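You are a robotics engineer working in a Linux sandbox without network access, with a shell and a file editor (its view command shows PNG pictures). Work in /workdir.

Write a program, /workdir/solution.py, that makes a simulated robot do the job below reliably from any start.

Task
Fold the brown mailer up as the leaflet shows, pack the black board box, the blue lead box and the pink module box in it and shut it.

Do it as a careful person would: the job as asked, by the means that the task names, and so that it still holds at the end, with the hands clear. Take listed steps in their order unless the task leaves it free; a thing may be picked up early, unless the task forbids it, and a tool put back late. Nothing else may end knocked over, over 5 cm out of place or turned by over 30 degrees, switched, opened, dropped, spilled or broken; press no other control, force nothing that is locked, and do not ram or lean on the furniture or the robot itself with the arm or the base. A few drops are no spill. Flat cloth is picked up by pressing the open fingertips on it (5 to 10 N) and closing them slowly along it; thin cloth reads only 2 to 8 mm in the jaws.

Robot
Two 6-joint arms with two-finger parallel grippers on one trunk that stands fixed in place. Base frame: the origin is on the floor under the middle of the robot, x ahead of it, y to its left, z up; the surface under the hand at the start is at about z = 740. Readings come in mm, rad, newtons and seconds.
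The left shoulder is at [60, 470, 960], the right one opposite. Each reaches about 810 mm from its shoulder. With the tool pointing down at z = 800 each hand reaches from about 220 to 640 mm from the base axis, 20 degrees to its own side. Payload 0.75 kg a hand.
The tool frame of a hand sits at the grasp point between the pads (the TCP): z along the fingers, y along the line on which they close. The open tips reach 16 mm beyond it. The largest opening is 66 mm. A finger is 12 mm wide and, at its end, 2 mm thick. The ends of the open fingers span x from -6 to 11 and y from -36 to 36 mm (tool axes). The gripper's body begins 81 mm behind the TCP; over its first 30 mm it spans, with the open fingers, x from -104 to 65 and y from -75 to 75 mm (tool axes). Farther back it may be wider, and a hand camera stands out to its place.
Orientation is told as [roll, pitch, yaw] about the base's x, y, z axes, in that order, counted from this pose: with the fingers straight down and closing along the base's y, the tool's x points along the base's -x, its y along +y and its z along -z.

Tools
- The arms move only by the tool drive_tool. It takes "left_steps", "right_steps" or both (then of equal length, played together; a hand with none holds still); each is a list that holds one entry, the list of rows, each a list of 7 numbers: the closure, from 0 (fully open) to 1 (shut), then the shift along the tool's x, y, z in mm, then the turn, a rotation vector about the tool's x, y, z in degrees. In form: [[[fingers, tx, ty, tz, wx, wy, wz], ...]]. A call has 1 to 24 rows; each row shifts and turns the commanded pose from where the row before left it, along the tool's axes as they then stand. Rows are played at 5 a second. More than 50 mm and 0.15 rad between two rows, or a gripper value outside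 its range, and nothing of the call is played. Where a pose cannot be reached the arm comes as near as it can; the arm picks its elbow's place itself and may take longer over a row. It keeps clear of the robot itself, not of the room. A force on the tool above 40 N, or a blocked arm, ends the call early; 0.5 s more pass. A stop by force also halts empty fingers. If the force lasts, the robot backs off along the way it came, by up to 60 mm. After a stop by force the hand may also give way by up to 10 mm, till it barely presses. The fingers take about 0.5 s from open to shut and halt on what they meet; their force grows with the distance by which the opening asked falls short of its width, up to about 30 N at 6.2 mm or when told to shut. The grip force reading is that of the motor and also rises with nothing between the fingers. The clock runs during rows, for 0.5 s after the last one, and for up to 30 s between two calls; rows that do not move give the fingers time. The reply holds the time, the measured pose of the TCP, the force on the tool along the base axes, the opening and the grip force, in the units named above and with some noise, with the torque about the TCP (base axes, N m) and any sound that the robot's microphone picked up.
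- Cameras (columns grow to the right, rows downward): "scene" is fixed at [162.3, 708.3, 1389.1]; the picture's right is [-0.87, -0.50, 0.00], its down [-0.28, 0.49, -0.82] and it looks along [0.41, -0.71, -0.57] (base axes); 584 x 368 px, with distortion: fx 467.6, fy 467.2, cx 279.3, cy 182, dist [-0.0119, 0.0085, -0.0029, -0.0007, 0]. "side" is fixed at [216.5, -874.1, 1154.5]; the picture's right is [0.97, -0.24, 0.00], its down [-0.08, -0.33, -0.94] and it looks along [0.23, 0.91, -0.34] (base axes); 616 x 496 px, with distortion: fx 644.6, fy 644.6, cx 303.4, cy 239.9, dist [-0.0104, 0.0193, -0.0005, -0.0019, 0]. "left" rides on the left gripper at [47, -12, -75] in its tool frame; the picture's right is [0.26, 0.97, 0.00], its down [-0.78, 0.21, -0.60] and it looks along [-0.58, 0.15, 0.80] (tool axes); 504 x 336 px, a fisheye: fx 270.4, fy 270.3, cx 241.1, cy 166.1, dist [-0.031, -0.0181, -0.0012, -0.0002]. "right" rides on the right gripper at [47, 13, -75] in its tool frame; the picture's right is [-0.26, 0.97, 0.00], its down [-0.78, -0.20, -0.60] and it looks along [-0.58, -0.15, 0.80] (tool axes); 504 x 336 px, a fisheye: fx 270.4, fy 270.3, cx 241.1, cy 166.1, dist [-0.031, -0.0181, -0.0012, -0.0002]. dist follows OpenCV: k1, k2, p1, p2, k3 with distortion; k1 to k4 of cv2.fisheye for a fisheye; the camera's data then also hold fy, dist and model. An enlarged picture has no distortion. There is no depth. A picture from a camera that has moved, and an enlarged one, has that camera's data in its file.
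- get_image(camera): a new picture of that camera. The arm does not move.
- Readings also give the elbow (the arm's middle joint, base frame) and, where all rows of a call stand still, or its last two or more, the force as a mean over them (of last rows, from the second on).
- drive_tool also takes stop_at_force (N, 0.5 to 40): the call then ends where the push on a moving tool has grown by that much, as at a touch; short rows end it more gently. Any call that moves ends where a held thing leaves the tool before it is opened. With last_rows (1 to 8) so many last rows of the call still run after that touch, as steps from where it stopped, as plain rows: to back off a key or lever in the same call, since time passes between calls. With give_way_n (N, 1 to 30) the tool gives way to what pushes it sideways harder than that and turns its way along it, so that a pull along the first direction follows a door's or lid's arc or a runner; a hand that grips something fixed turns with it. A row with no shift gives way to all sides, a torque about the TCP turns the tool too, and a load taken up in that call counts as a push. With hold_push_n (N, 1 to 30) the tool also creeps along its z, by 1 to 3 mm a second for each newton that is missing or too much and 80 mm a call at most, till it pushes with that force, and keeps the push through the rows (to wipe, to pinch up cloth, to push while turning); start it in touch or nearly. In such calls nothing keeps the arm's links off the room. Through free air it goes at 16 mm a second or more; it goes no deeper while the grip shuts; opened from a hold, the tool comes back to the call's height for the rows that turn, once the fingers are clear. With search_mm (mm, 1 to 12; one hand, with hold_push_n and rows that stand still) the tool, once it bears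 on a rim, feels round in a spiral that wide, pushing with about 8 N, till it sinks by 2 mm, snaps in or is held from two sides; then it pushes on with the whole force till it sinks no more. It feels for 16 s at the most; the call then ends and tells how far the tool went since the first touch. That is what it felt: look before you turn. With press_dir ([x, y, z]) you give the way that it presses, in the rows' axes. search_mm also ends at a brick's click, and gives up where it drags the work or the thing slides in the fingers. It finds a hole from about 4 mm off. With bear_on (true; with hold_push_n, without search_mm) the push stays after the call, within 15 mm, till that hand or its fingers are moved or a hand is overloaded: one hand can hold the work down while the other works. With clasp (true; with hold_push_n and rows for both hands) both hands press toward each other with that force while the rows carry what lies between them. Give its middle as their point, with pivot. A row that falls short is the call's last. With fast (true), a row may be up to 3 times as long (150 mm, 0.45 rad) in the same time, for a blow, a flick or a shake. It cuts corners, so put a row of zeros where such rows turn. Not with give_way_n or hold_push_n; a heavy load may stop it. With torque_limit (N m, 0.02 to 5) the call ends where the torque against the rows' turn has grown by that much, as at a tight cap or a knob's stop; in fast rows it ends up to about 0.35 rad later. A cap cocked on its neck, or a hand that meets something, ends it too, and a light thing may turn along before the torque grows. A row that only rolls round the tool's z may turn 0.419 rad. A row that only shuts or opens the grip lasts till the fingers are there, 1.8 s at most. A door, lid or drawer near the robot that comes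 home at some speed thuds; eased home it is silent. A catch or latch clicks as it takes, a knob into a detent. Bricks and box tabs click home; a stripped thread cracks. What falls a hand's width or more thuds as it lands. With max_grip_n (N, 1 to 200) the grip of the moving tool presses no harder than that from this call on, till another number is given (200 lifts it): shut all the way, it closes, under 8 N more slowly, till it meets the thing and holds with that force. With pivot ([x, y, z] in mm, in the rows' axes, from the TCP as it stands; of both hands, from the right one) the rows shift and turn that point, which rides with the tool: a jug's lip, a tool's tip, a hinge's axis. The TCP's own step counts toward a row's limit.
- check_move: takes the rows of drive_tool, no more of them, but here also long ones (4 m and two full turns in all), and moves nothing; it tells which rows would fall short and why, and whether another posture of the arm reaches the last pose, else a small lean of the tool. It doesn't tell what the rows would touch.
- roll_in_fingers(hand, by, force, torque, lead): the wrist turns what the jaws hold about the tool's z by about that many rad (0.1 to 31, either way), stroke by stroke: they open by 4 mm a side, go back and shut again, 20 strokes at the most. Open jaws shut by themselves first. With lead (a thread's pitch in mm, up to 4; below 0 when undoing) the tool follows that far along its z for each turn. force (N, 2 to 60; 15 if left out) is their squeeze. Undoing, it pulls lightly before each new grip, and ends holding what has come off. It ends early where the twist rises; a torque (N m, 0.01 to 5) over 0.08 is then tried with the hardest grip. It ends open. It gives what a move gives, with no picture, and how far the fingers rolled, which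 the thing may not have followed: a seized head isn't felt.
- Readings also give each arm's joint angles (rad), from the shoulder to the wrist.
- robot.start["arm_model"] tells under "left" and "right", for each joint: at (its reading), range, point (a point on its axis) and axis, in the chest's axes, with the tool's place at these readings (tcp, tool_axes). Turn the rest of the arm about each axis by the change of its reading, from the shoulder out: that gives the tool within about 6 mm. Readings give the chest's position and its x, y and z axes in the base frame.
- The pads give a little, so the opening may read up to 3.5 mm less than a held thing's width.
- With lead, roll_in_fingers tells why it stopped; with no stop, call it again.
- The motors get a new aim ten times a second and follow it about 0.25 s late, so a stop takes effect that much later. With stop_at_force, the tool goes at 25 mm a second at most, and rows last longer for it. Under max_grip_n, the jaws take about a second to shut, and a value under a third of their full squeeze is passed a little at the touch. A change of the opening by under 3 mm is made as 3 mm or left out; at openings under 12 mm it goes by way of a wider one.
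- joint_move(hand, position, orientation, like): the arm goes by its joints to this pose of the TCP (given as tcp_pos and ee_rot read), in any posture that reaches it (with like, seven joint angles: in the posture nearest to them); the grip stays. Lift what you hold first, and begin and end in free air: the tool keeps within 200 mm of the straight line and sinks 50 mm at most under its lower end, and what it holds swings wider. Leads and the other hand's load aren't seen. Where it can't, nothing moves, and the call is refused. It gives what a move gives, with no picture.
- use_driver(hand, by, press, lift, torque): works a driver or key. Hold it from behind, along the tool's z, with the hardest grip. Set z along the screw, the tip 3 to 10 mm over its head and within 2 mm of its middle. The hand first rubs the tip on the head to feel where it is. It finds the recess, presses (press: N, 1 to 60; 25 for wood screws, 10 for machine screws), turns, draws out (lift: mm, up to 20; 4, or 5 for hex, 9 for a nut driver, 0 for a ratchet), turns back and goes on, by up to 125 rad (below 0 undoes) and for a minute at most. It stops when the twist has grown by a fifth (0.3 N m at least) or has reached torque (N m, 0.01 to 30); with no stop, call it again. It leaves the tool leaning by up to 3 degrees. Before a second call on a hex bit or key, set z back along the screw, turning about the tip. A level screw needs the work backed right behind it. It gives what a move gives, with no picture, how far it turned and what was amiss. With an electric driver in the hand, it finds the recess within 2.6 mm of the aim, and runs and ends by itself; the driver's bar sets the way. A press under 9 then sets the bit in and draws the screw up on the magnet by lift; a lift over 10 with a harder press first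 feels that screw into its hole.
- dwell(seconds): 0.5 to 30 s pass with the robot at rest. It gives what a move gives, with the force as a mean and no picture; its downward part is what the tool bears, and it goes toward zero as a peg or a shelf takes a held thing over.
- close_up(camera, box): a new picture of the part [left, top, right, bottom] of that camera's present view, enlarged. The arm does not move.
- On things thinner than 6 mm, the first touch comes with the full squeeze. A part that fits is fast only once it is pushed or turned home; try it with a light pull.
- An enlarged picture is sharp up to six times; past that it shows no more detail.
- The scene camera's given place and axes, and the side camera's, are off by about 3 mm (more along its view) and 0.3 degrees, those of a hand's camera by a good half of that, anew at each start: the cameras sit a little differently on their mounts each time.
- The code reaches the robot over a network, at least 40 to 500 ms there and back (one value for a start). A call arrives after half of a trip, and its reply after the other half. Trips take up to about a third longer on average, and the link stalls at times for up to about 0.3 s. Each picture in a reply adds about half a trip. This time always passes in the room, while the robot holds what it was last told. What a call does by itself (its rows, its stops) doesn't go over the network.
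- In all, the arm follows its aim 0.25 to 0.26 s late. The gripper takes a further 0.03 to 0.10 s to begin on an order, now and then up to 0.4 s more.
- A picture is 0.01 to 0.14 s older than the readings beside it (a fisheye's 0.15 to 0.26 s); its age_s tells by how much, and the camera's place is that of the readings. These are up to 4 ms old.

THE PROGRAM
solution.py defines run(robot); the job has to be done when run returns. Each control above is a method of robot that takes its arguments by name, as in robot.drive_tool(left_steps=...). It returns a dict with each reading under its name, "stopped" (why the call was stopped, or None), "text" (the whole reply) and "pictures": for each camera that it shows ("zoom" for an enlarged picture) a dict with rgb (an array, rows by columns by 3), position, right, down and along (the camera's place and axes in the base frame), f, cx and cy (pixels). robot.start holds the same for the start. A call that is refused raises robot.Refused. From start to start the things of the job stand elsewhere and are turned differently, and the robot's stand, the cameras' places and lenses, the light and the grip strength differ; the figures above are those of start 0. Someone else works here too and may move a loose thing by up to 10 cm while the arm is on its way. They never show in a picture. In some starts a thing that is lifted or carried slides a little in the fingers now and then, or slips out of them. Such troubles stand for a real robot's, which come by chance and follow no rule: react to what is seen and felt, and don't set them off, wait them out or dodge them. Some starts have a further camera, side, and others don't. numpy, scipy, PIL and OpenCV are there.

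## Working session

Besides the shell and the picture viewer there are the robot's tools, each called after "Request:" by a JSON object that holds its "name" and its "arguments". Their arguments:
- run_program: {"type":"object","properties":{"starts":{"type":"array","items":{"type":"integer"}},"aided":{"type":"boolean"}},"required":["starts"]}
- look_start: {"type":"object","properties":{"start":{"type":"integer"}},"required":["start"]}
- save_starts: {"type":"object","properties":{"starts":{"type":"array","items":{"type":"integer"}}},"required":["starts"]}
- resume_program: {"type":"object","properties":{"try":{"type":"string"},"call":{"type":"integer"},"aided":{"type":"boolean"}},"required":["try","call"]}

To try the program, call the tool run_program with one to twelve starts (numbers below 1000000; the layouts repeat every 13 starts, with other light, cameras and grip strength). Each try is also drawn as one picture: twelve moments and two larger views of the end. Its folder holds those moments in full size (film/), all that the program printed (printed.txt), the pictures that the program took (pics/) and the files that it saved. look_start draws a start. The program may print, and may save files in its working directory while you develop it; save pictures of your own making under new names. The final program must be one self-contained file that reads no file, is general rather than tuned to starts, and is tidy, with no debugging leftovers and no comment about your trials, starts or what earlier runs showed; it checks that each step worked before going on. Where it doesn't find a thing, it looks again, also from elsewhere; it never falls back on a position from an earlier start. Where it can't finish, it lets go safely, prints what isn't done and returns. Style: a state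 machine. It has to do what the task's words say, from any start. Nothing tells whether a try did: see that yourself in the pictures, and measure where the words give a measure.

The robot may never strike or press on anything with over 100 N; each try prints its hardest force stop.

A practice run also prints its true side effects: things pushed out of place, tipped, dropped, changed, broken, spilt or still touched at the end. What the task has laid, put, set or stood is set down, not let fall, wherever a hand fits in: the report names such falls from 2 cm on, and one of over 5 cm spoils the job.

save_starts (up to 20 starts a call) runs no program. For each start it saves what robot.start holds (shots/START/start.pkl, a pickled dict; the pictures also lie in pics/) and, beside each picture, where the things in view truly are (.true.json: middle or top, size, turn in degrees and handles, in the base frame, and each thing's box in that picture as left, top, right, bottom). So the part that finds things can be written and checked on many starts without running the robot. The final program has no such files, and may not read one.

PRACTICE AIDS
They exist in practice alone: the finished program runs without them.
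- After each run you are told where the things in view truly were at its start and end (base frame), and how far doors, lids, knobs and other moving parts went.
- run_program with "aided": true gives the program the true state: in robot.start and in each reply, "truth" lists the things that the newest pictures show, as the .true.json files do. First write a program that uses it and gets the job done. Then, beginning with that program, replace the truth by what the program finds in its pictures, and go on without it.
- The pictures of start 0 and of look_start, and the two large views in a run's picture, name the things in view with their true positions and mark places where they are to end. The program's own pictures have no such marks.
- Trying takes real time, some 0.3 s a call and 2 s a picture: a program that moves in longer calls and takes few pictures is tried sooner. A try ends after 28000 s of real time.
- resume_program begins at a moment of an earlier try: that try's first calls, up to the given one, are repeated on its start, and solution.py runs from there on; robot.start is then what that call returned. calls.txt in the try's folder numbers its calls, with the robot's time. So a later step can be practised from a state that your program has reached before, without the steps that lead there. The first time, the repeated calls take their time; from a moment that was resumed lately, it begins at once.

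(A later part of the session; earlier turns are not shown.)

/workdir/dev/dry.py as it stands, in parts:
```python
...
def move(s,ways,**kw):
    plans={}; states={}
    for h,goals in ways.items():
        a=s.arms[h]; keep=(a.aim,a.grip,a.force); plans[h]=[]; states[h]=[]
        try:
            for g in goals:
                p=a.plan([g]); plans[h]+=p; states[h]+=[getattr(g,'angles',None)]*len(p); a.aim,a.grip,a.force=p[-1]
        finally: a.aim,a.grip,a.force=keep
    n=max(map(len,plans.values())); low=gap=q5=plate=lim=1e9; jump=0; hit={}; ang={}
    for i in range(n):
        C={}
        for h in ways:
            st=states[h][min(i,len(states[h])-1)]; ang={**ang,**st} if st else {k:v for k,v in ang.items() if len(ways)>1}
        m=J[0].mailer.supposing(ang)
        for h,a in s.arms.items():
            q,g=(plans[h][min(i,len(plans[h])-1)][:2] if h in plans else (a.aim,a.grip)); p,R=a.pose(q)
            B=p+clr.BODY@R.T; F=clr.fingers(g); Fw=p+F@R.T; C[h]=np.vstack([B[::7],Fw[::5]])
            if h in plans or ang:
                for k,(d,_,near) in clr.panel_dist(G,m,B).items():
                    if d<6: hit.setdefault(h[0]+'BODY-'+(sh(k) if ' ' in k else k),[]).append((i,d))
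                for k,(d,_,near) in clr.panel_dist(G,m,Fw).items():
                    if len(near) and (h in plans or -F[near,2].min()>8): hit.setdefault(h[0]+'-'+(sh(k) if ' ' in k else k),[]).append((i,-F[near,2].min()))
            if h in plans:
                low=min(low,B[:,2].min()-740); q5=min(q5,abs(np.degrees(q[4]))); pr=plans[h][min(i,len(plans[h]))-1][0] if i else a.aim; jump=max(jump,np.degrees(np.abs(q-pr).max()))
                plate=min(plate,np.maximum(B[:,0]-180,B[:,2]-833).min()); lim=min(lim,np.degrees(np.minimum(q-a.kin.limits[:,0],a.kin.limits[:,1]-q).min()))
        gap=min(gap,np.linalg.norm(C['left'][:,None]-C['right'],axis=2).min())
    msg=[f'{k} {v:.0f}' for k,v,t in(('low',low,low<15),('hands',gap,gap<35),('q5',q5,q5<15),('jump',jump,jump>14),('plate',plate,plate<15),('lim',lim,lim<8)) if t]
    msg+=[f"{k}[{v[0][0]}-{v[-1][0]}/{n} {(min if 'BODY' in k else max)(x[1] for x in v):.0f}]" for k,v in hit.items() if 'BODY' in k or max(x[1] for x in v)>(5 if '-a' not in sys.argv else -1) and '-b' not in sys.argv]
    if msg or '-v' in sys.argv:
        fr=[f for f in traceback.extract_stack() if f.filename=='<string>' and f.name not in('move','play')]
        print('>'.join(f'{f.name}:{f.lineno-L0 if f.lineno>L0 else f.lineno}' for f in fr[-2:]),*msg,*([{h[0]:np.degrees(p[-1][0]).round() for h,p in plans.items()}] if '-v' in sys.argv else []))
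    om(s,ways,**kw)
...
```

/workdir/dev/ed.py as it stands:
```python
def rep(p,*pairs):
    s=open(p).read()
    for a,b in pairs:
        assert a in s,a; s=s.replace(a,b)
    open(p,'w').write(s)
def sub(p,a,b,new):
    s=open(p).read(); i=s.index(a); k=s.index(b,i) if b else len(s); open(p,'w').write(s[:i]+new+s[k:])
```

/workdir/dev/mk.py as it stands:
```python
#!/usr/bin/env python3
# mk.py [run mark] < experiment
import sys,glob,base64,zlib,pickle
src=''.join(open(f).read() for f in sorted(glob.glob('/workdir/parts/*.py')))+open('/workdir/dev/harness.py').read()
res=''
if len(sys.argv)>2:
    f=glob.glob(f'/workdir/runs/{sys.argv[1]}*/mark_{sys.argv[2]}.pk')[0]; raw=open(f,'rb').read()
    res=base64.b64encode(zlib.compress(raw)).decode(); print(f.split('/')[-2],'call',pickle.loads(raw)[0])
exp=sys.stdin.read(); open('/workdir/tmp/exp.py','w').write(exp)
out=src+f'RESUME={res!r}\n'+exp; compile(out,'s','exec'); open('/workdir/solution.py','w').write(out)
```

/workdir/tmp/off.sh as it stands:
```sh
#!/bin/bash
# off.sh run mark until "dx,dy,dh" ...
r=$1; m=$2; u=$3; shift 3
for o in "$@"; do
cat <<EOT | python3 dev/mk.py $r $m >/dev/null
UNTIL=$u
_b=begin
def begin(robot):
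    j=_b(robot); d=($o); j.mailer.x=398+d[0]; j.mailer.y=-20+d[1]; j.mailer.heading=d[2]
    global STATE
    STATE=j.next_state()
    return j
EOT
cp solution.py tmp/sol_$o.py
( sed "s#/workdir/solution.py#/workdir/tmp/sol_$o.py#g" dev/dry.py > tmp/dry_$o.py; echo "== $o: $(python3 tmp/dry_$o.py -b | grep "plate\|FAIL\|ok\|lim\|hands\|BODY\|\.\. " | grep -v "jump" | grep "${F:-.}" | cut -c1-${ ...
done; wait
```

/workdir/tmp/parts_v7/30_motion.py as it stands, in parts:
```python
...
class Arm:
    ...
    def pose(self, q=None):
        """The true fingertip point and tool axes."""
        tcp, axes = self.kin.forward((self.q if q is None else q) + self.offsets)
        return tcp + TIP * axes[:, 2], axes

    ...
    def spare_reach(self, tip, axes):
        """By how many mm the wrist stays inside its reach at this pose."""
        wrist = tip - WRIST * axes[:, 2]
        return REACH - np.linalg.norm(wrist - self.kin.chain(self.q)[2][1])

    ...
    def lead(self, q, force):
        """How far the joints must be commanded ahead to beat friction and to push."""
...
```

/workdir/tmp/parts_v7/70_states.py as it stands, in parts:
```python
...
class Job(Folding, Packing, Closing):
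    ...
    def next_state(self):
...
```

Request:
{"name": "run_program", "arguments": {"starts": [100,101,102,103,104,105,106]}}

```text
start 100: the program ran to its end; ended at 1694 s after 886 calls; force stops 0; side effects: none; picture: runs/079_start100/film.png
truly, at the start (base frame, mm): brown mailer middle [344.0, -70.0, 741.0], turned -77.0 degrees; black board box middle [659.0, -226.0, 749.0], turned -8.0 degrees; brown mailer inside top [348.0, -69.0, 743.0], turned -77.0 degrees; blue lead box middle [543.0, 303.0, 750.0], turned -94.0 degrees; pink module box middle [414.0, -323.0, 757.0], turned 179.0 degrees; brown mailer right inner wall middle [387.0, -262.0, 741.0], turned to 0.0 degrees (shut 90.0, open 0.0); brown mailer right wall top middle [380.0, -231.0, 741.0], turned to 0.0 degrees (shut 90.0, open 0.0); brown mailer right outer wall middle [373.0, -199.0, 741.0], turned to -0.0 degrees (shut 90.0, open 0.0); brown mailer right back ear middle [453.0, -173.0, 741.0], turned to 0.0 degrees (shut 90.0, open 0.0); brown mailer right front ear middle [289.0, -210.0, 741.0], turned to -0.0 degrees (shut 90.0, open 0.0); brown mailer right lid wing middle [535.0, -143.0, 741.0], turned to 0.0 degrees (shut 90.0, open 0.0); brown mailer left outer wall middle [315.0, 60.0, 741.0], turned to -0.0 degrees (shut 90.0, open 0.0); brown mailer left front ear middle [235.0, 34.0, 741.0], turned to -0.0 degrees (shut 90.0, open 0.0); brown mailer left wall top middle [308.0, 91.0, 741.0], turned to 0.0 degrees (shut 90.0, open 0.0); brown mailer left inner wall middle [301.0, 122.0, 741.0], turned to 0.0 degrees (shut 90.0, open 0.0); brown mailer left back ear middle [399.0, 71.0, 741.0], turned to 0.0 degrees (shut 90.0, open 0.0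)
truly, at the end (base frame, mm): brown mailer middle [408.0, -20.0, 741.0], turned -89.0 degrees; black board box middle [413.0, -73.0, 752.0], turned 6.0 degrees; brown mailer inside top [412.0, -19.0, 743.0], turned -89.0 degrees; blue lead box middle [411.0, 37.0, 753.0], turned 179.0 degrees; pink module box middle [413.0, -17.0, 760.0], turned 1.0 degrees; brown mailer right wall top middle [410.0, -120.0, 799.0], turned to 92.5 degrees (shut 90.0, open 0.0); brown mailer left wall top middle [406.0, 81.0, 799.0], turned to 93.7 degrees (shut 90.0, open 0.0); brown mailer right front ear middle [378.0, -120.0, 769.0], turned to 89.5 degrees (shut 90.0, open 0.0); brown mailer left front ear middle [374.0, 80.0, 769.0], turned to 89.6 degrees (shut 90.0, open 0.0); brown mailer right lid wing middle [410.0, -111.0, 776.0], turned to 90.5 degrees (shut 90.0, open 0.0); brown mailer right outer wall middle [410.0, -123.0, 771.0], turned to 89.5 degrees (shut 90.0, open 0.0); brown mailer left lid wing middle [407.0, 71.0, 776.0], turned to 94.3 degrees (shut 90.0, open 0.0); brown mailer right inner wall middle [410.0, -116.0, 771.0], turned to 86.8 degrees (shut 90.0, open 0.0); brown mailer left outer wall middle [406.0, 84.0, 771.0], turned to 89.5 degrees (shut 90.0, open 0.0); brown mailer left inner wall middle [406.0, 77.0, 771.0], turned to 85.6 degrees (shut 90.0, open 0.0); brown mailer lid middle [409.0, -20.0, 797.0], turned to 91.5 degrees (shut 90.0, open 0.0)
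truly, parts that move: brown mailer right inner wall turns from 90 (shut) to 0 (open) degrees: 0 at the start, 0 to 109.6 on the way, 86.8 at the end; brown mailer right wall top turns from 90 (shut) to 0 (open) degrees: 0 at the start, -0.2 to 99 on the way, 92.5 at the end; brown mailer right outer wall turns from 90 (shut) to 0 (open) degrees: -0 at the start, -0.1 to 90.5 on the way, 89.5 at the end; brown mailer right back ear turns from 90 (shut) to 0 (open) degrees: 0 at the start, -73.2 to 151.3 on the way, 89.5 at the end; brown mailer right front ear turns from 90 (shut) to 0 (open) degrees: -0 at the start, -71.9 to 149.8 on the way, 89.5 at the end; brown mailer right lid wing turns from 90 (shut) to 0 (open) degrees: 0 at the start, -36.3 to 151.7 on the way, 90.5 at the end; brown mailer left outer wall turns from 90 (shut) to 0 (open) degrees: -0 at the start, -1.3 to 90.5 on the way, 89.5 at the end; brown mailer left front ear turns from 90 (shut) to 0 (open) degrees: -0 at the start, -71.9 to 156.6 on the way, 89.6 at the end
The mailer is folded, packed and shut.

start 101: the program ran to its end; ended at 1707 s after 904 calls; force stops 0; side effects: none; picture: runs/079_start101/film.png
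truly, at the start (base frame, mm): brown mailer middle [350.0, -101.0, 741.0], turned -54.0 degrees; black board box middle [637.0, -208.0, 749.0], turned 85.0 degrees; brown mailer inside top [353.0, -99.0, 743.0], turned -54.0 degrees; blue lead box middle [385.0, 238.0, 750.0], turned -59.0 degrees; pink module box middle [414.0, -385.0, 757.0], turned -52.0 degrees; brown mailer right front ear middle [355.0, -252.0, 741.0], turned to -0.0 degrees (shut 90.0, open 0.0); brown mailer left outer wall middle [272.0, 6.0, 741.0], turned to -0.0 degrees (shut 90.0, open 0.0); brown mailer right inner wall middle [465.0, -260.0, 741.0], turned to 0.0 degrees (shut 90.0, open 0.0); brown mailer left wall top middle [253.0, 32.0, 741.0], turned to 0.0 degrees (shut 90.0, open 0.0); brown mailer right wall top middle [446.0, -235.0, 741.0], turned to 0.0 degrees (shut 90.0, open 0.0); brown mailer left inner wall middle [234.0, 58.0, 741.0], turned to 0.0 degrees (shut 90.0, open 0.0); brown mailer left back ear middle [344.0, 49.0, 741.0], turned to 0.0 degrees (shut 90.0, open 0.0); brown mailer right outer wall middle [427.0, -209.0, 741.0], turned to -0.0 degrees (shut 90.0, open 0.0); brown mailer left front ear middle [208.0, -50.0, 741.0], turned to -0.0 degrees (shut 90.0, open 0.0); brown mailer back wall middle [419.0, -51.0, 741.0], turned to -0.0 degrees (shut 90.0, open 0.0); brown mailer left lid wing middle [421.0, 90.0, 741.0], turned to 0.0 degrees (shut 90.0, open 0.0)
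truly, at the end (base frame, mm): brown mailer middle [403.0, -21.0, 741.0], turned -87.0 degrees; black board box middle [410.0, -76.0, 752.0], turned 7.0 degrees; brown mailer inside top [407.0, -20.0, 743.0], turned -87.0 degrees; blue lead box middle [410.0, 33.0, 753.0], turned -179.0 degrees; pink module box middle [408.0, -19.0, 760.0], turned 3.0 degrees; brown mailer left wall top middle [398.0, 79.0, 799.0], turned to 93.6 degrees (shut 90.0, open 0.0); brown mailer right wall top middle [408.0, -121.0, 799.0], turned to 92.4 degrees (shut 90.0, open 0.0); brown mailer left front ear middle [366.0, 78.0, 769.0], turned to 89.7 degrees (shut 90.0, open 0.0); brown mailer right front ear middle [376.0, -122.0, 769.0], turned to 89.5 degrees (shut 90.0, open 0.0); brown mailer left lid wing middle [399.0, 71.0, 776.0], turned to 89.3 degrees (shut 90.0, open 0.0); brown mailer left outer wall middle [398.0, 83.0, 771.0], turned to 89.5 degrees (shut 90.0, open 0.0); brown mailer right lid wing middle [408.0, -112.0, 776.0], turned to 90.2 degrees (shut 90.0, open 0.0); brown mailer left inner wall middle [398.0, 76.0, 771.0], turned to 85.7 degrees (shut 90.0, open 0.0); brown mailer right outer wall middle [408.0, -124.0, 771.0], turned to 89.5 degrees (shut 90.0, open 0.0); brown mailer right inner wall middle [408.0, -117.0, 771.0], turned to 86.8 degrees (shut 90.0, open 0.0); brown mailer lid middle [403.0, -21.0, 797.0], turned to 91.5 degrees (shut 90.0, open 0.0)
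truly, parts that move: brown mailer right front ear turns from 90 (shut) to 0 (open) degrees: -0 at the start, -68.1 to 151.5 on the way, 89.5 at the end; brown mailer left outer wall turns from 90 (shut) to 0 (open) degrees: -0 at the start, -1.1 to 90.6 on the way, 89.5 at the end; brown mailer right inner wall turns from 90 (shut) to 0 (open) degrees: 0 at the start, 0 to 108.4 on the way, 86.8 at the end; brown mailer left wall top turns from 90 (shut) to 0 (open) degrees: 0 at the start, -0.7 to 99.4 on the way, 93.6 at the end; brown mailer right wall top turns from 90 (shut) to 0 (open) degrees: 0 at the start, -0.2 to 98.6 on the way, 92.4 at the end; brown mailer left inner wall turns from 90 (shut) to 0 (open) degrees: 0 at the start, 0 to 108.7 on the way, 85.7 at the end; brown mailer left back ear turns from 90 (shut) to 0 (open) degrees: 0 at the start, -70.3 to 150.5 on the way, 89.5 at the end; brown mailer right outer wall turns from 90 (shut) to 0 (open) degrees: -0 at the start, -0.1 to 90.8 on the way, 89.5 at the end
The mailer is folded, packed and shut.

start 102: the program ran to its end; ended at 1861 s after 970 calls; force stops 0; side effects: none; picture: runs/079_start102/film.png
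truly, at the start (base frame, mm): brown mailer middle [350.0, -109.0, 741.0], turned -96.0 degrees; black board box middle [487.0, -368.0, 749.0], turned 12.0 degrees; brown mailer inside top [354.0, -110.0, 743.0], turned -96.0 degrees; blue lead box middle [419.0, 238.0, 750.0], turned -33.0 degrees; pink module box middle [591.0, -288.0, 757.0], turned 110.0 degrees; brown mailer left wall top middle [366.0, 55.0, 741.0], turned to 0.0 degrees (shut 90.0, open 0.0); brown mailer left inner wall middle [369.0, 86.0, 741.0], turned to 0.0 degrees (shut 90.0, open 0.0); brown mailer right inner wall middle [331.0, -305.0, 741.0], turned to 0.0 degrees (shut 90.0, open 0.0); brown mailer left outer wall middle [363.0, 23.0, 741.0], turned to -0.0 degrees (shut 90.0, open 0.0); brown mailer right wall top middle [334.0, -273.0, 741.0], turned to 0.0 degrees (shut 90.0, open 0.0); brown mailer left front ear middle [278.0, 23.0, 741.0], turned to -0.0 degrees (shut 90.0, open 0.0); brown mailer right outer wall middle [337.0, -241.0, 741.0], turned to -0.0 degrees (shut 90.0, open 0.0); brown mailer right back ear middle [421.0, -242.0, 741.0], turned to 0.0 degrees (shut 90.0, open 0.0); brown mailer left back ear middle [446.0, 7.0, 741.0], turned to 0.0 degrees (shut 90.0, open 0.0); brown mailer right front ear middle [254.0, -225.0, 741.0], turned to -0.0 degrees (shut 90.0, open 0.0); brown mailer right lid wing middle [508.0, -239.0, 741.0], turned to 0.0 degrees (shut 90.0, open 0.0)
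truly, at the end (base frame, mm): brown mailer middle [392.0, -25.0, 741.0], turned -89.0 degrees; black board box middle [398.0, -78.0, 752.0], turned 4.0 degrees; brown mailer inside top [396.0, -25.0, 743.0], turned -89.0 degrees; blue lead box middle [395.0, 31.0, 753.0], turned 179.0 degrees; pink module box middle [395.0, -22.0, 760.0], turned -179.0 degrees; brown mailer left wall top middle [391.0, 75.0, 799.0], turned to 92.9 degrees (shut 90.0, open 0.0); brown mailer right wall top middle [393.0, -126.0, 799.0], turned to 92.1 degrees (shut 90.0, open 0.0); brown mailer left front ear middle [359.0, 74.0, 769.0], turned to 89.7 degrees (shut 90.0, open 0.0); brown mailer right front ear middle [361.0, -126.0, 769.0], turned to 89.5 degrees (shut 90.0, open 0.0); brown mailer left lid wing middle [391.0, 66.0, 776.0], turned to 91.5 degrees (shut 90.0, open 0.0); brown mailer left outer wall middle [391.0, 78.0, 771.0], turned to 89.5 degrees (shut 90.0, open 0.0); brown mailer right lid wing middle [393.0, -116.0, 776.0], turned to 94.9 degrees (shut 90.0, open 0.0); brown mailer left inner wall middle [391.0, 71.0, 771.0], turned to 86.4 degrees (shut 90.0, open 0.0); brown mailer right outer wall middle [393.0, -129.0, 771.0], turned to 89.5 degrees (shut 90.0, open 0.0); brown mailer right inner wall middle [393.0, -122.0, 771.0], turned to 87.2 degrees (shut 90.0, open 0.0); brown mailer lid middle [392.0, -25.0, 797.0], turned to 91.5 degrees (shut 90.0, open 0.0)
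truly, parts that move: brown mailer left wall top turns from 90 (shut) to 0 (open) degrees: 0 at the start, -0.7 to 97.7 on the way, 92.9 at the end; brown mailer left inner wall turns from 90 (shut) to 0 (open) degrees: 0 at the start, 0 to 107.4 on the way, 86.4 at the end; brown mailer right inner wall turns from 90 (shut) to 0 (open) degrees: 0 at the start, -0.1 to 109.8 on the way, 87.2 at the end; brown mailer left outer wall turns from 90 (shut) to 0 (open) degrees: -0 at the start, -1.1 to 90.5 on the way, 89.5 at the end; brown mailer right wall top turns from 90 (shut) to 0 (open) degrees: 0 at the start, -0.9 to 99.3 on the way, 92.1 at the end; brown mailer left front ear turns from 90 (shut) to 0 (open) degrees: -0 at the start, -69.1 to 157.9 on the way, 89.7 at the end; brown mailer right outer wall turns from 90 (shut) to 0 (open) degrees: -0 at the start, -0 to 90.6 on the way, 89.5 at the end; brown mailer right back ear turns from 90 (shut) to 0 (open) degrees: 0 at the start, -71.8 to 152.6 on the way, 89.5 at the end
trouble: the place [475. -21. 969.] is out of reach
The mailer is folded, packed and shut.

start 103: the program ran to its end; ended at 1937 s after 895 calls; force stops 0; side effects: none; picture: runs/079_start103/film.png
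truly, at the start (base frame, mm): brown mailer middle [429.0, -142.0, 741.0], turned -4.0 degrees; black board box middle [290.0, -478.0, 749.0], turned -31.0 degrees; brown mailer inside top [429.0, -138.0, 743.0], turned -4.0 degrees; blue lead box middle [525.0, 289.0, 750.0], turned 37.0 degrees; pink module box middle [280.0, -291.0, 757.0], turned 112.0 degrees; brown mailer left lid wing middle [327.0, 35.0, 741.0], turned to 0.0 degrees (shut 90.0, open 0.0); brown mailer lid middle [440.0, 27.0, 741.0], turned to -0.0 degrees (shut 90.0, open 0.0); brown mailer left back ear middle [310.0, -50.0, 741.0], turned to 0.0 degrees (shut 90.0, open 0.0); brown mailer back wall middle [435.0, -56.0, 741.0], turned to -0.0 degrees (shut 90.0, open 0.0); brown mailer tuck flap middle [445.0, 107.0, 741.0], turned to -0.0 degrees (shut 90.0, open 0.0); brown mailer left outer wall middle [297.0, -134.0, 741.0], turned to -0.0 degrees (shut 90.0, open 0.0); brown mailer left wall top middle [265.0, -132.0, 741.0], turned to 0.0 degrees (shut 90.0, open 0.0); brown mailer right lid wing middle [553.0, 21.0, 741.0], turned to 0.0 degrees (shut 90.0, open 0.0); brown mailer left inner wall middle [233.0, -130.0, 741.0], turned to 0.0 degrees (shut 90.0, open 0.0); brown mailer right back ear middle [559.0, -66.0, 741.0], turned to 0.0 degrees (shut 90.0, open 0.0); brown mailer left front ear middle [299.0, -218.0, 741.0], turned to -0.0 degrees (shut 90.0, open 0.0)
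truly, at the end (base frame, mm): brown mailer middle [419.0, -21.0, 741.0], turned -87.0 degrees; black board box middle [426.0, -75.0, 752.0], turned -173.0 degrees; brown mailer inside top [423.0, -21.0, 743.0], turned -87.0 degrees; blue lead box middle [428.0, 34.0, 753.0], turned 0.0 degrees; pink module box middle [425.0, -20.0, 760.0], turned 4.0 degrees; brown mailer left wall top middle [414.0, 79.0, 799.0], turned to 93.6 degrees (shut 90.0, open 0.0); brown mailer right wall top middle [424.0, -121.0, 799.0], turned to 92.4 degrees (shut 90.0, open 0.0); brown mailer right front ear middle [392.0, -122.0, 769.0], turned to 89.5 degrees (shut 90.0, open 0.0); brown mailer left front ear middle [382.0, 77.0, 769.0], turned to 89.7 degrees (shut 90.0, open 0.0); brown mailer right lid wing middle [424.0, -112.0, 776.0], turned to 91.2 degrees (shut 90.0, open 0.0); brown mailer left lid wing middle [415.0, 70.0, 776.0], turned to 92.8 degrees (shut 90.0, open 0.0); brown mailer left outer wall middle [414.0, 83.0, 771.0], turned to 89.5 degrees (shut 90.0, open 0.0); brown mailer right outer wall middle [424.0, -124.0, 771.0], turned to 89.5 degrees (shut 90.0, open 0.0); brown mailer right inner wall middle [424.0, -117.0, 771.0], turned to 86.9 degrees (shut 90.0, open 0.0); brown mailer left inner wall middle [414.0, 75.0, 771.0], turned to 85.7 degrees (shut 90.0, open 0.0); brown mailer lid middle [420.0, -21.0, 797.0], turned to 91.5 degrees (shut 90.0, open 0.0)
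truly, parts that move: brown mailer left lid wing turns from 90 (shut) to 0 (open) degrees: 0 at the start, 0 to 155.3 on the way, 92.8 at the end; brown mailer lid turns from 90 (shut) to 0 (open) degrees: -0 at the start, -10.6 to 91.5 on the way, 91.5 at the end; brown mailer left back ear turns from 90 (shut) to 0 (open) degrees: 0 at the start, -72.6 to 148.7 on the way, 89.5 at the end; brown mailer back wall turns from 90 (shut) to 0 (open) degrees: -0 at the start, -0.1 to 160.4 on the way, 91.3 at the end; brown mailer tuck flap turns from 90 (shut) to 0 (open) degrees: -0 at the start, -0.4 to 117.1 on the way, 88 at the end; brown mailer left outer wall turns from 90 (shut) to 0 (open) degrees: -0 at the start, -1.4 to 90.6 on the way, 89.5 at the end; brown mailer left wall top turns from 90 (shut) to 0 (open) degrees: 0 at the start, -0.5 to 99 on the way, 93.6 at the end; brown mailer right lid wing turns from 90 (shut) to 0 (open) degrees: 0 at the start, -35.7 to 152.9 on the way, 91.2 at the end
The mailer is folded, packed and shut.

start 104: the program ran to its end; ended at 1793 s after 910 calls; force stops 0; side effects: none; picture: runs/079_start104/film.png
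truly, at the start (base frame, mm): brown mailer middle [376.0, -58.0, 741.0], turned -78.0 degrees; black board box middle [497.0, -342.0, 749.0], turned -174.0 degrees; brown mailer inside top [380.0, -57.0, 743.0], turned -78.0 degrees; blue lead box middle [441.0, 276.0, 750.0], turned 47.0 degrees; pink module box middle [647.0, -234.0, 757.0], turned -85.0 degrees; brown mailer left outer wall middle [349.0, 71.0, 741.0], turned to -0.0 degrees (shut 90.0, open 0.0); brown mailer left wall top middle [342.0, 103.0, 741.0], turned to 0.0 degrees (shut 90.0, open 0.0); brown mailer left inner wall middle [335.0, 134.0, 741.0], turned to 0.0 degrees (shut 90.0, open 0.0); brown mailer left front ear middle [268.0, 46.0, 741.0], turned to -0.0 degrees (shut 90.0, open 0.0); brown mailer left back ear middle [432.0, 81.0, 741.0], turned to 0.0 degrees (shut 90.0, open 0.0); brown mailer front wall middle [293.0, -76.0, 741.0], turned to 0.0 degrees (shut 90.0, open 0.0); brown mailer back wall middle [460.0, -40.0, 741.0], turned to -0.0 degrees (shut 90.0, open 0.0); brown mailer left lid wing middle [519.0, 88.0, 741.0], turned to 0.0 degrees (shut 90.0, open 0.0); brown mailer lid middle [542.0, -23.0, 741.0], turned to -0.0 degrees (shut 90.0, open 0.0); brown mailer right front ear middle [320.0, -198.0, 741.0], turned to -0.0 degrees (shut 90.0, open 0.0); brown mailer right outer wall middle [404.0, -188.0, 741.0], turned to -0.0 degrees (shut 90.0, open 0.0)
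truly, at the end (base frame, mm): brown mailer middle [411.0, -14.0, 741.0], turned -88.0 degrees; black board box middle [419.0, -65.0, 752.0], turned -175.0 degrees; brown mailer inside top [415.0, -13.0, 743.0], turned -88.0 degrees; blue lead box middle [411.0, 44.0, 753.0], turned 0.0 degrees; pink module box middle [410.0, -10.0, 760.0], turned -178.0 degrees; brown mailer right wall top middle [414.0, -114.0, 799.0], turned to 92.4 degrees (shut 90.0, open 0.0); brown mailer left wall top middle [407.0, 87.0, 799.0], turned to 92.3 degrees (shut 90.0, open 0.0); brown mailer right front ear middle [382.0, -115.0, 769.0], turned to 89.5 degrees (shut 90.0, open 0.0); brown mailer left front ear middle [375.0, 85.0, 769.0], turned to 89.5 degrees (shut 90.0, open 0.0); brown mailer right lid wing middle [414.0, -105.0, 776.0], turned to 91.0 degrees (shut 90.0, open 0.0); brown mailer left lid wing middle [408.0, 78.0, 776.0], turned to 91.1 degrees (shut 90.0, open 0.0); brown mailer right outer wall middle [414.0, -117.0, 771.0], turned to 89.5 degrees (shut 90.0, open 0.0); brown mailer right inner wall middle [414.0, -110.0, 771.0], turned to 86.9 degrees (shut 90.0, open 0.0); brown mailer left outer wall middle [407.0, 90.0, 771.0], turned to 89.5 degrees (shut 90.0, open 0.0); brown mailer left inner wall middle [407.0, 83.0, 771.0], turned to 87.0 degrees (shut 90.0, open 0.0); brown mailer lid middle [411.0, -14.0, 797.0], turned to 91.5 degrees (shut 90.0, open 0.0)
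truly, parts that move: brown mailer left outer wall turns from 90 (shut) to 0 (open) degrees: -0 at the start, -1.3 to 90.4 on the way, 89.5 at the end; brown mailer left wall top turns from 90 (shut) to 0 (open) degrees: 0 at the start, -0.4 to 99.5 on the way, 92.3 at the end; brown mailer left inner wall turns from 90 (shut) to 0 (open) degrees: 0 at the start, 0 to 105.2 on the way, 87 at the end; brown mailer left front ear turns from 90 (shut) to 0 (open) degrees: -0 at the start, -57.2 to 155.3 on the way, 89.5 at the end; brown mailer left back ear turns from 90 (shut) to 0 (open) degrees: 0 at the start, -68.1 to 149.1 on the way, 89.5 at the end; brown mailer front wall turns from 90 (shut) to 0 (open) degrees: 0 at the start, -0.3 to 155.9 on the way, 89.4 at the end; brown mailer back wall turns from 90 (shut) to 0 (open) degrees: -0 at the start, -0.1 to 159 on the way, 91.3 at the end; brown mailer left lid wing turns from 90 (shut) to 0 (open) degrees: 0 at the start, 0 to 152.6 on the way, 91.1 at the end
The mailer is folded, packed and shut.

start 105: the program ran to its end; ended at 1788 s after 860 calls; force stops 0; side effects: none; picture: runs/079_start105/film.png
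truly, at the start (base frame, mm): brown mailer middle [353.0, -75.0, 741.0], turned -102.0 degrees; black board box middle [588.0, -415.0, 749.0], turned -79.0 degrees; brown mailer inside top [357.0, -76.0, 743.0], turned -102.0 degrees; blue lead box middle [612.0, 225.0, 750.0], turned 164.0 degrees; pink module box middle [500.0, -315.0, 757.0], turned -111.0 degrees; brown mailer left outer wall middle [381.0, 54.0, 741.0], turned to -0.0 degrees (shut 90.0, open 0.0); brown mailer left wall top middle [387.0, 86.0, 741.0], turned to 0.0 degrees (shut 90.0, open 0.0); brown mailer left front ear middle [297.0, 64.0, 741.0], turned to -0.0 degrees (shut 90.0, open 0.0); brown mailer left inner wall middle [394.0, 117.0, 741.0], turned to 0.0 degrees (shut 90.0, open 0.0); brown mailer left back ear middle [461.0, 29.0, 741.0], turned to 0.0 degrees (shut 90.0, open 0.0); brown mailer front wall middle [269.0, -57.0, 741.0], turned to 0.0 degrees (shut 90.0, open 0.0); brown mailer back wall middle [437.0, -93.0, 741.0], turned to -0.0 degrees (shut 90.0, open 0.0); brown mailer right back ear middle [409.0, -215.0, 741.0], turned to 0.0 degrees (shut 90.0, open 0.0); brown mailer left lid wing middle [543.0, 0.0, 741.0], turned to 0.0 degrees (shut 90.0, open 0.0); brown mailer right wall top middle [318.0, -236.0, 741.0], turned to 0.0 degrees (shut 90.0, open 0.0); brown mailer right inner wall middle [312.0, -267.0, 741.0], turned to 0.0 degrees (shut 90.0, open 0.0)
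truly, at the end (base frame, mm): brown mailer middle [408.0, -23.0, 741.0], turned -88.0 degrees; black board box middle [416.0, -74.0, 752.0], turned 6.0 degrees; brown mailer inside top [412.0, -22.0, 743.0], turned -88.0 degrees; blue lead box middle [411.0, 35.0, 753.0], turned -179.0 degrees; pink module box middle [414.0, -16.0, 760.0], turned -179.0 degrees; brown mailer left wall top middle [404.0, 78.0, 799.0], turned to 94.0 degrees (shut 90.0, open 0.0); brown mailer right wall top middle [411.0, -123.0, 799.0], turned to 92.6 degrees (shut 90.0, open 0.0); brown mailer right front ear middle [379.0, -124.0, 769.0], turned to 89.5 degrees (shut 90.0, open 0.0); brown mailer left front ear middle [373.0, 76.0, 769.0], turned to 89.8 degrees (shut 90.0, open 0.0); brown mailer left lid wing middle [405.0, 69.0, 776.0], turned to 90.7 degrees (shut 90.0, open 0.0); brown mailer right lid wing middle [412.0, -114.0, 776.0], turned to 91.2 degrees (shut 90.0, open 0.0); brown mailer left outer wall middle [404.0, 81.0, 771.0], turned to 89.6 degrees (shut 90.0, open 0.0); brown mailer right outer wall middle [411.0, -126.0, 771.0], turned to 89.5 degrees (shut 90.0, open 0.0); brown mailer left inner wall middle [405.0, 74.0, 771.0], turned to 85.3 degrees (shut 90.0, open 0.0); brown mailer right inner wall middle [411.0, -119.0, 771.0], turned to 86.7 degrees (shut 90.0, open 0.0); brown mailer lid middle [408.0, -23.0, 797.0], turned to 91.5 degrees (shut 90.0, open 0.0)
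truly, parts that move: brown mailer left outer wall turns from 90 (shut) to 0 (open) degrees: -0 at the start, -0.1 to 90.5 on the way, 89.6 at the end; brown mailer left wall top turns from 90 (shut) to 0 (open) degrees: 0 at the start, -0.8 to 99.3 on the way, 94 at the end; brown mailer left front ear turns from 90 (shut) to 0 (open) degrees: -0 at the start, -53 to 158.6 on the way, 89.8 at the end; brown mailer left inner wall turns from 90 (shut) to 0 (open) degrees: 0 at the start, 0 to 107.2 on the way, 85.3 at the end; brown mailer left back ear turns from 90 (shut) to 0 (open) degrees: 0 at the start, -70.7 to 146.5 on the way, 89.5 at the end; brown mailer front wall turns from 90 (shut) to 0 (open) degrees: 0 at the start, -0.3 to 154.7 on the way, 89.4 at the end; brown mailer back wall turns from 90 (shut) to 0 (open) degrees: -0 at the start, -0.1 to 159.8 on the way, 91.3 at the end; brown mailer right back ear turns from 90 (shut) to 0 (open) degrees: 0 at the start, -70.7 to 148.6 on the way, 89.5 at the end
The mailer is folded, packed and shut.

start 106: the program ran to its end; ended at 2368 s after 1071 calls; force stops 0; side effects: none; picture: runs/079_start106/film.png
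truly, at the start (base frame, mm): brown mailer middle [335.0, -128.0, 741.0], turned -59.0 degrees; black board box middle [342.0, -472.0, 749.0], turned 70.0 degrees; brown mailer inside top [339.0, -126.0, 743.0], turned -59.0 degrees; blue lead box middle [451.0, 279.0, 750.0], turned -8.0 degrees; pink module box middle [538.0, -342.0, 757.0], turned -135.0 degrees; brown mailer left back ear middle [344.0, 22.0, 741.0], turned to 0.0 degrees (shut 90.0, open 0.0); brown mailer left outer wall middle [268.0, -14.0, 741.0], turned to -0.0 degrees (shut 90.0, open 0.0); brown mailer left lid wing middle [425.0, 56.0, 741.0], turned to 0.0 degrees (shut 90.0, open 0.0); brown mailer left wall top middle [252.0, 14.0, 741.0], turned to 0.0 degrees (shut 90.0, open 0.0); brown mailer back wall middle [409.0, -85.0, 741.0], turned to -0.0 degrees (shut 90.0, open 0.0); brown mailer left inner wall middle [235.0, 41.0, 741.0], turned to 0.0 degrees (shut 90.0, open 0.0); brown mailer lid middle [481.0, -42.0, 741.0], turned to -0.0 degrees (shut 90.0, open 0.0); brown mailer right inner wall middle [435.0, -298.0, 741.0], turned to 0.0 degrees (shut 90.0, open 0.0); brown mailer right front ear middle [326.0, -279.0, 741.0], turned to -0.0 degrees (shut 90.0, open 0.0); brown mailer left front ear middle [200.0, -64.0, 741.0], turned to -0.0 degrees (shut 90.0, open 0.0); brown mailer right wall top middle [419.0, -270.0, 741.0], turned to 0.0 degrees (shut 90.0, open 0.0)
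truly, at the end (base frame, mm): brown mailer middle [403.0, -10.0, 741.0], turned -88.0 degrees; black board box middle [406.0, -65.0, 752.0], turned 3.0 degrees; brown mailer inside top [407.0, -10.0, 743.0], turned -88.0 degrees; blue lead box middle [408.0, 47.0, 753.0], turned -2.0 degrees; brown mailer left wall top middle [399.0, 90.0, 799.0], turned to 94.1 degrees (shut 90.0, open 0.0); brown mailer right wall top middle [408.0, -110.0, 799.0], turned to 93.1 degrees (shut 90.0, open 0.0); brown mailer left front ear middle [367.0, 89.0, 769.0], turned to 89.6 degrees (shut 90.0, open 0.0); brown mailer left lid wing middle [400.0, 83.0, 776.0], turned to 88.2 degrees (shut 90.0, open 0.0); brown mailer right front ear middle [376.0, -111.0, 769.0], turned to 89.5 degrees (shut 90.0, open 0.0); brown mailer left outer wall middle [399.0, 93.0, 771.0], turned to 89.6 degrees (shut 90.0, open 0.0); brown mailer left inner wall middle [399.0, 87.0, 771.0], turned to 85.9 degrees (shut 90.0, open 0.0); brown mailer right lid wing middle [408.0, -100.0, 776.0], turned to 94.8 degrees (shut 90.0, open 0.0); brown mailer right outer wall middle [408.0, -113.0, 771.0], turned to 89.5 degrees (shut 90.0, open 0.0); brown mailer right inner wall middle [407.0, -106.0, 771.0], turned to 86.2 degrees (shut 90.0, open 0.0); brown mailer lid middle [404.0, -10.0, 797.0], turned to 91.5 degrees (shut 90.0, open 0.0); brown mailer left back ear middle [430.0, 91.0, 769.0], turned to 89.5 degrees (shut 90.0, open 0.0)
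truly, parts that move: brown mailer left back ear turns from 90 (shut) to 0 (open) degrees: 0 at the start, -73.5 to 149.4 on the way, 89.5 at the end; brown mailer left outer wall turns from 90 (shut) to 0 (open) degrees: -0 at the start, -0.1 to 90.6 on the way, 89.6 at the end; brown mailer left lid wing turns from 90 (shut) to 0 (open) degrees: 0 at the start, 0 to 150.8 on the way, 88.2 at the end; brown mailer left wall top turns from 90 (shut) to 0 (open) degrees: 0 at the start, -0.8 to 98.6 on the way, 94.1 at the end; brown mailer back wall turns from 90 (shut) to 0 (open) degrees: -0 at the start, -0.1 to 160.7 on the way, 91.3 at the end; brown mailer left inner wall turns from 90 (shut) to 0 (open) degrees: 0 at the start, 0 to 106.3 on the way, 85.9 at the end; brown mailer lid turns from 90 (shut) to 0 (open) degrees: -0 at the start, -11.3 to 91.5 on the way, 91.5 at the end; brown mailer right inner wall turns from 90 (shut) to 0 (open) degrees: 0 at the start, 0 to 109 on the way, 86.2 at the end
trouble: the side flap has stayed flat
trouble: the arm was stopped: out of reach
The mailer is folded, packed and shut.
```

View /workdir/runs/079_start106/film.png

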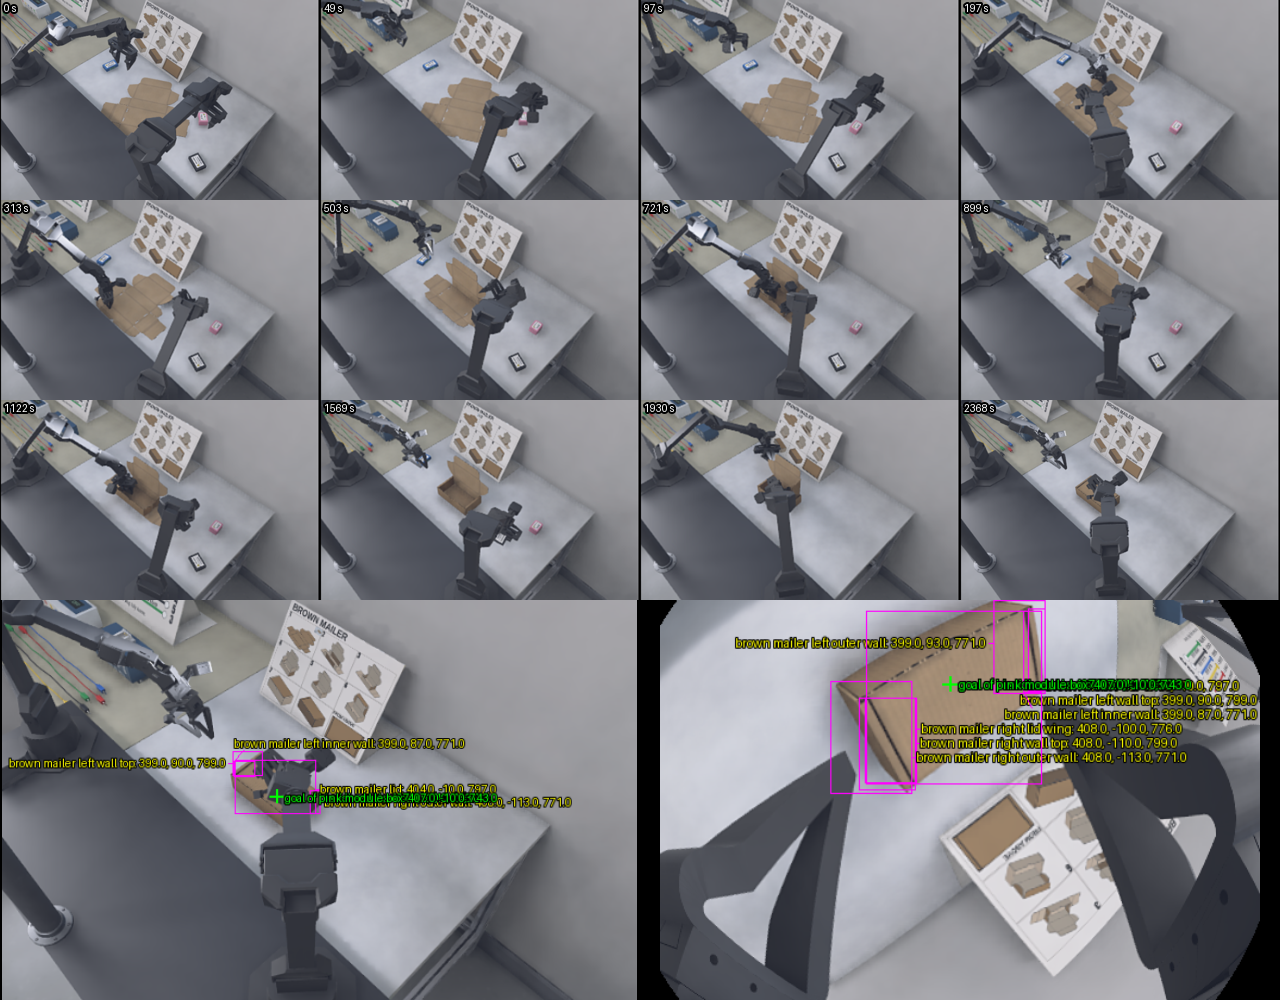

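```bash
cd /workdir; ls runs/079_start106; ls runs/079_start106/pics | grep png | tail -45 | tr '\n' ' '; grep -n "out of reach" runs/079_start106/calls.txt | head -3 | cut -c1-300; head -3 runs/079_start106/calls.txt | cut -c1-200
```

```text
calls.txt
film
film.png
pics
printed.txt
solution.py
912_right.png 914_left.png 915_right.png 916_zoom.png 917_zoom.png 920_left.png 921_right.png 922_zoom.png 923_zoom.png 929_left.png 930_right.png 931_zoom.png 932_zoom.png 945_left.png 946_right.png 948_left.png 949_right.png 950_zoom.png 951_zoom.png 953_left.png 954_right.png 955_zoom.png 956_zoom.png 962_left.png 963_right.png 964_zoom.png 965_zoom.png 967_left.png 968_right.png 969_zoom.png 970_zoom.png 976_left.png 977_right.png 978_zoom.png 979_zoom.png 983_left.png 984_right.png 986_left.png 987_right.png 988_zoom.png 989_zoom.png 993_left.png 994_right.png 995_zoom.png 996_zoom.png 1 0.2 s get_image
2 0.7 s get_image
3 1.2 s get_image
```

```bash
cd /workdir; cat > dev/lastlook.py <<'E'
import sys,glob,cv2,numpy as np,os
# the hand pictures of the last look with the lid open, and the last look of all
rows=[]
for d in sys.argv[1:]:
    f=sorted(glob.glob(d+'/pics/*_right.png'),key=lambda p:int(os.path.basename(p).split('_')[0]))
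    l=sorted(glob.glob(d+'/pics/*_left.png'),key=lambda p:int(os.path.basename(p).split('_')[0]))
    ims=[cv2.resize(cv2.imread(p),(378,252)) for p in (f[-4],f[-3],f[-1],l[-1])]
    cv2.putText(ims[0],d.split('start')[-1],(5,25),0,0.9,(0,255,255),2)
    rows.append(np.hstack(ims))
cv2.imwrite('/workdir/tmp/m.png',np.vstack(rows))
E
python3 dev/lastlook.py runs/079_start106 runs/079_start102; tail -5 runs/079_start106/calls.txt
```

```text
1067 2365.6 s drive_tool
1068 2365.9 s get_image
1069 2366.3 s get_image
1070 2366.8 s close_up
1071 2367.3 s close_up
```

View /workdir/tmp/m.png

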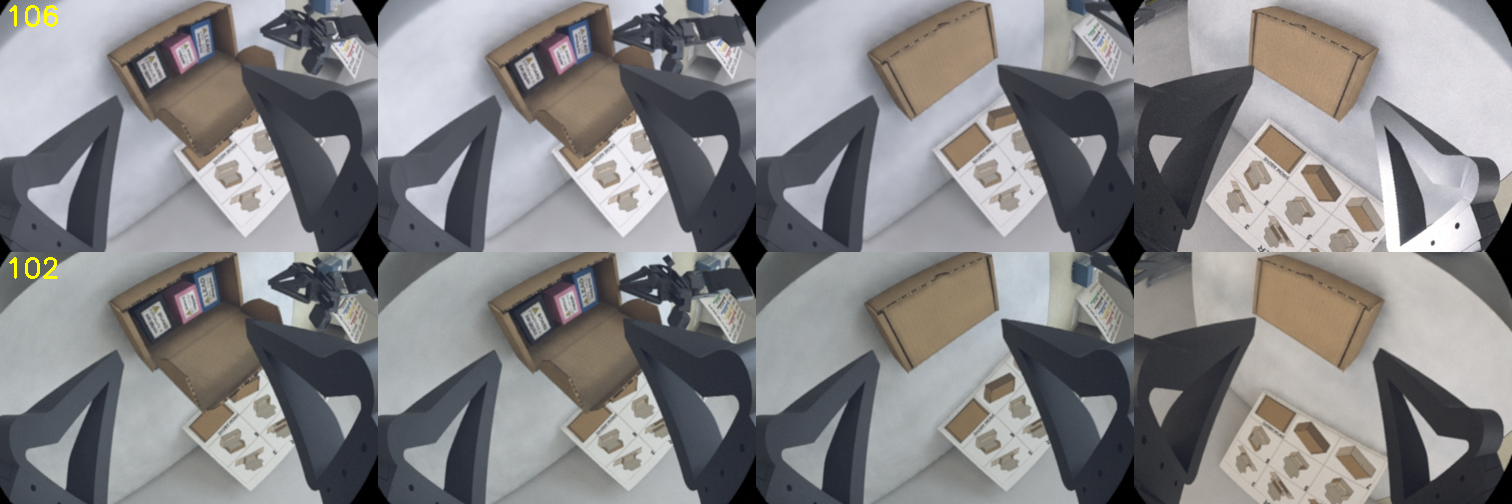

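```bash
cd /workdir; python3 - <<'E'
import sys; sys.path.insert(0,'dev')
from ed import rep
rep('dev/dry.py',("jump=0; hit={}","jump=0; spare=1e9; hit={}"),
("                plate=min(plate,","                qc=q+a.lead(q,plans[h][min(i,len(plans[h])-1)][2]); spare=min(spare,a.spare_reach(*a.pose(qc)))\n                plate=min(plate,"),
("('lim',lim,lim<8))","('lim',lim,lim<8),('spare',spare,spare<12))"))
E
F="spare\|lim\|FAIL" N=12 W=75 tmp/off.sh 078_start34 front_wall1 None 9,12,3 ; F="spare\|lim\|FAIL" N=20 W=75 tmp/off.sh 078_start34 ears_right1 None 22,20,5 22,-20,-5 ; grep -n "" runs/079_start106/calls.txt | awk '{print $2}' | awk 'NR>1{d=$1-p; if(d>0 && 0)print} {p=$1}' ; ls runs/079_start106/pics | grep "left.png" | sed 's/_.*//' | sort -n | tail -32 | tr '\n' ' '
```

```text
== 9,12,3: 
== 22,-20,-5: 
== 22,20,5: 
877 880 886 896 911 914 920 929 945 948 953 962 967 976 983 986 993 1002 1016 1019 1025 1034 1048 1051 1056 1065 1099 1102 1107 1116 1134 1137 
```

```bash
cd /workdir; N=2 W=200 tmp/off.sh 078_start34 ears_right1 None 22,20,5; sed -i 's/grep "plate\\|FAIL/grep "spare\\|plate\\|FAIL/' tmp/off.sh; cat tmp/off.sh | grep grep;  F="spare\|lim\|FAIL" N=12 W=75 tmp/off.sh 078_start34 front_wall1 None 9,12,3 ; F="spare\|lim\|FAIL" N=20 W=75 tmp/off.sh 078_start34 ears_right1 None 22,20,5 22,-20,-5
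```

```text
== 22,20,5:  .. lid1;dry ok;
( sed "s#/workdir/solution.py#/workdir/tmp/sol_$o.py#g" dev/dry.py > tmp/dry_$o.py; echo "== $o: $(python3 tmp/dry_$o.py -b | grep "spare\|plate\|FAIL\|ok\|lim\|hands\|BODY\|\.\. " | grep -v "jump" | grep "${F:-.}" | cut -c1-${W:-200} | tail -${N:-4} | tr '\n' ';')"; rm tmp/dry_$o.py tmp/sol_$o.py ) &
== 9,12,3: 
== 22,-20,-5: 
== 22,20,5: 
```

```bash
cd /workdir; cat <<'E' | python3 dev/mk.py 078_start34 ears_right1
_b=begin
def begin(robot):
    j=_b(robot); d=(22,15,4); j.mailer.x=398+d[0]; j.mailer.y=-20+d[1]; j.mailer.heading=d[2]
    global STATE
    j.has_strayed=lambda t:False
    STATE=j.next_state()
    return j
E
sed -i "s/spare<12/spare<25/" dev/dry.py; python3 dev/dry.py -b | grep "spare\|FAIL\|ok" | cut -c1-120
```

```text
078_start34 call 375
inspect:1134>look_at_mailer:1126 jump 21
inspect:1134>look_at_mailer:1126 jump 21
inspect:1134>look_at_mailer:1126 jump 21
inspect:1134>look_at_mailer:1126 jump 18
inspect:1134>look_at_mailer:1126 jump 18
inspect:1134>look_at_mailer:1126 jump 21
inspect:1134>look_at_mailer:1126 jump 17
inspect:1134>look_at_mailer:1126 jump 17
inspect:1134>look_at_mailer:1126 jump 21
inspect:1134>look_at_mailer:1126 jump 21
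inspect:1134>look_at_mailer:1126 jump 21
inspect:1134>look_at_mailer:1126 jump 20
inspect:1134>look_at_mailer:1126 jump 21
inspect:1134>look_at_mailer:1126 jump 21
inspect:1134>look_at_mailer:1126 jump 21
inspect:1134>look_at_mailer:1126 jump 14
inspect:1134>look_at_mailer:1126 jump 14
inspect:1134>look_at_mailer:1126 q5 10 jump 22
inspect:1134>look_at_mailer:1126 jump 21
dry ok
```

```bash
cd /workdir; grep -n "spare" dev/dry.py | cut -c1-260; cat dev/ed.py; sed -i "s/spare<25/spare<45/" dev/dry.py; python3 dev/dry.py -b | grep "spare\|FAIL" | cut -c1-120
```

```text
48:    n=max(map(len,plans.values())); low=gap=q5=plate=lim=1e9; jump=0; spare=1e9; hit={}; ang={}
64:                qc=q+a.lead(q,plans[h][min(i,len(plans[h])-1)][2]); spare=min(spare,a.spare_reach(*a.pose(qc)))
67:    msg=[f'{k} {v:.0f}' for k,v,t in(('low',low,low<15),('hands',gap,gap<35),('q5',q5,q5<15),('jump',jump,jump>14),('plate',plate,plate<15),('lim',lim,lim<8),('spare',spare,spare<25)) if t]
def rep(p,*pairs):
    s=open(p).read()
    for a,b in pairs:
        assert a in s,a; s=s.replace(a,b)
    open(p,'w').write(s)
def sub(p,a,b,new):
    s=open(p).read(); i=s.index(a); k=s.index(b,i) if b else len(s); open(p,'w').write(s[:i]+new+s[k:])
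do_lid:2051>tuck_in:1824 spare 38
```

```bash
cd /workdir; sed -i "s/spare<45/spare<22/" dev/dry.py; cat <<'E' | python3 dev/mk.py 078_start34 ears_right1
_b=begin
def begin(robot):
    j=_b(robot); d=(22,15,4); j.mailer.x=398+d[0]; j.mailer.y=-20+d[1]; j.mailer.heading=d[2]
    global STATE
    j.is_at=lambda *t:True
    STATE=j.next_state()
    return j
E
python3 dev/dry.py -b | grep "spare\|FAIL" | cut -c1-120; sed -n '1794,1800p;1822,1828p' solution.py
```

```text
078_start34 call 375
do_lid:2047>crease_tuck:1787 spare 17
do_lid:2047>crease_tuck:1788 spare 17
do_lid:2051>tuck_in:1824 spare 6
        self.wait(SETTING_TIME)
        say(self,'right','tuck'); see(self,'bent',size=400,at=(0,0,100),cam='scene')
        self.mailer.angles.update({"lid": 3, "tuck": 57})
        self.move({"right": [*(held(1, a) for a in range(90, 54, -6)), Goal(grip=0.6, rows=3),
                             held(1, 54, 75, pace=15)]})

    def tuck_in(self):

        start = (min(self.mailer.angles["lid"], 10), 55, 38, 0, 0, 0)
        self.move({"right": [by_flap(*start, off=45), by_flap(*start, off=10)]}, settle=True)
        follow(by_flap, start, (10, 75, 38, 0, -1.5, 3.5), (22, 95, 38, 0, 0, 5.5),
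               (35, 116, 37, 3, 0.5, 6), (52, 120, 38, 22, 1.5, 5.5), (70, 118, 38, 38, 3, 4.5))
        follow(by_lid, (70, 41, 38, 3, 4.5), (73, 56, 0, -1, 4), (92, 60, -6, 0, 10))
        self.wait(SETTING_TIME)
```

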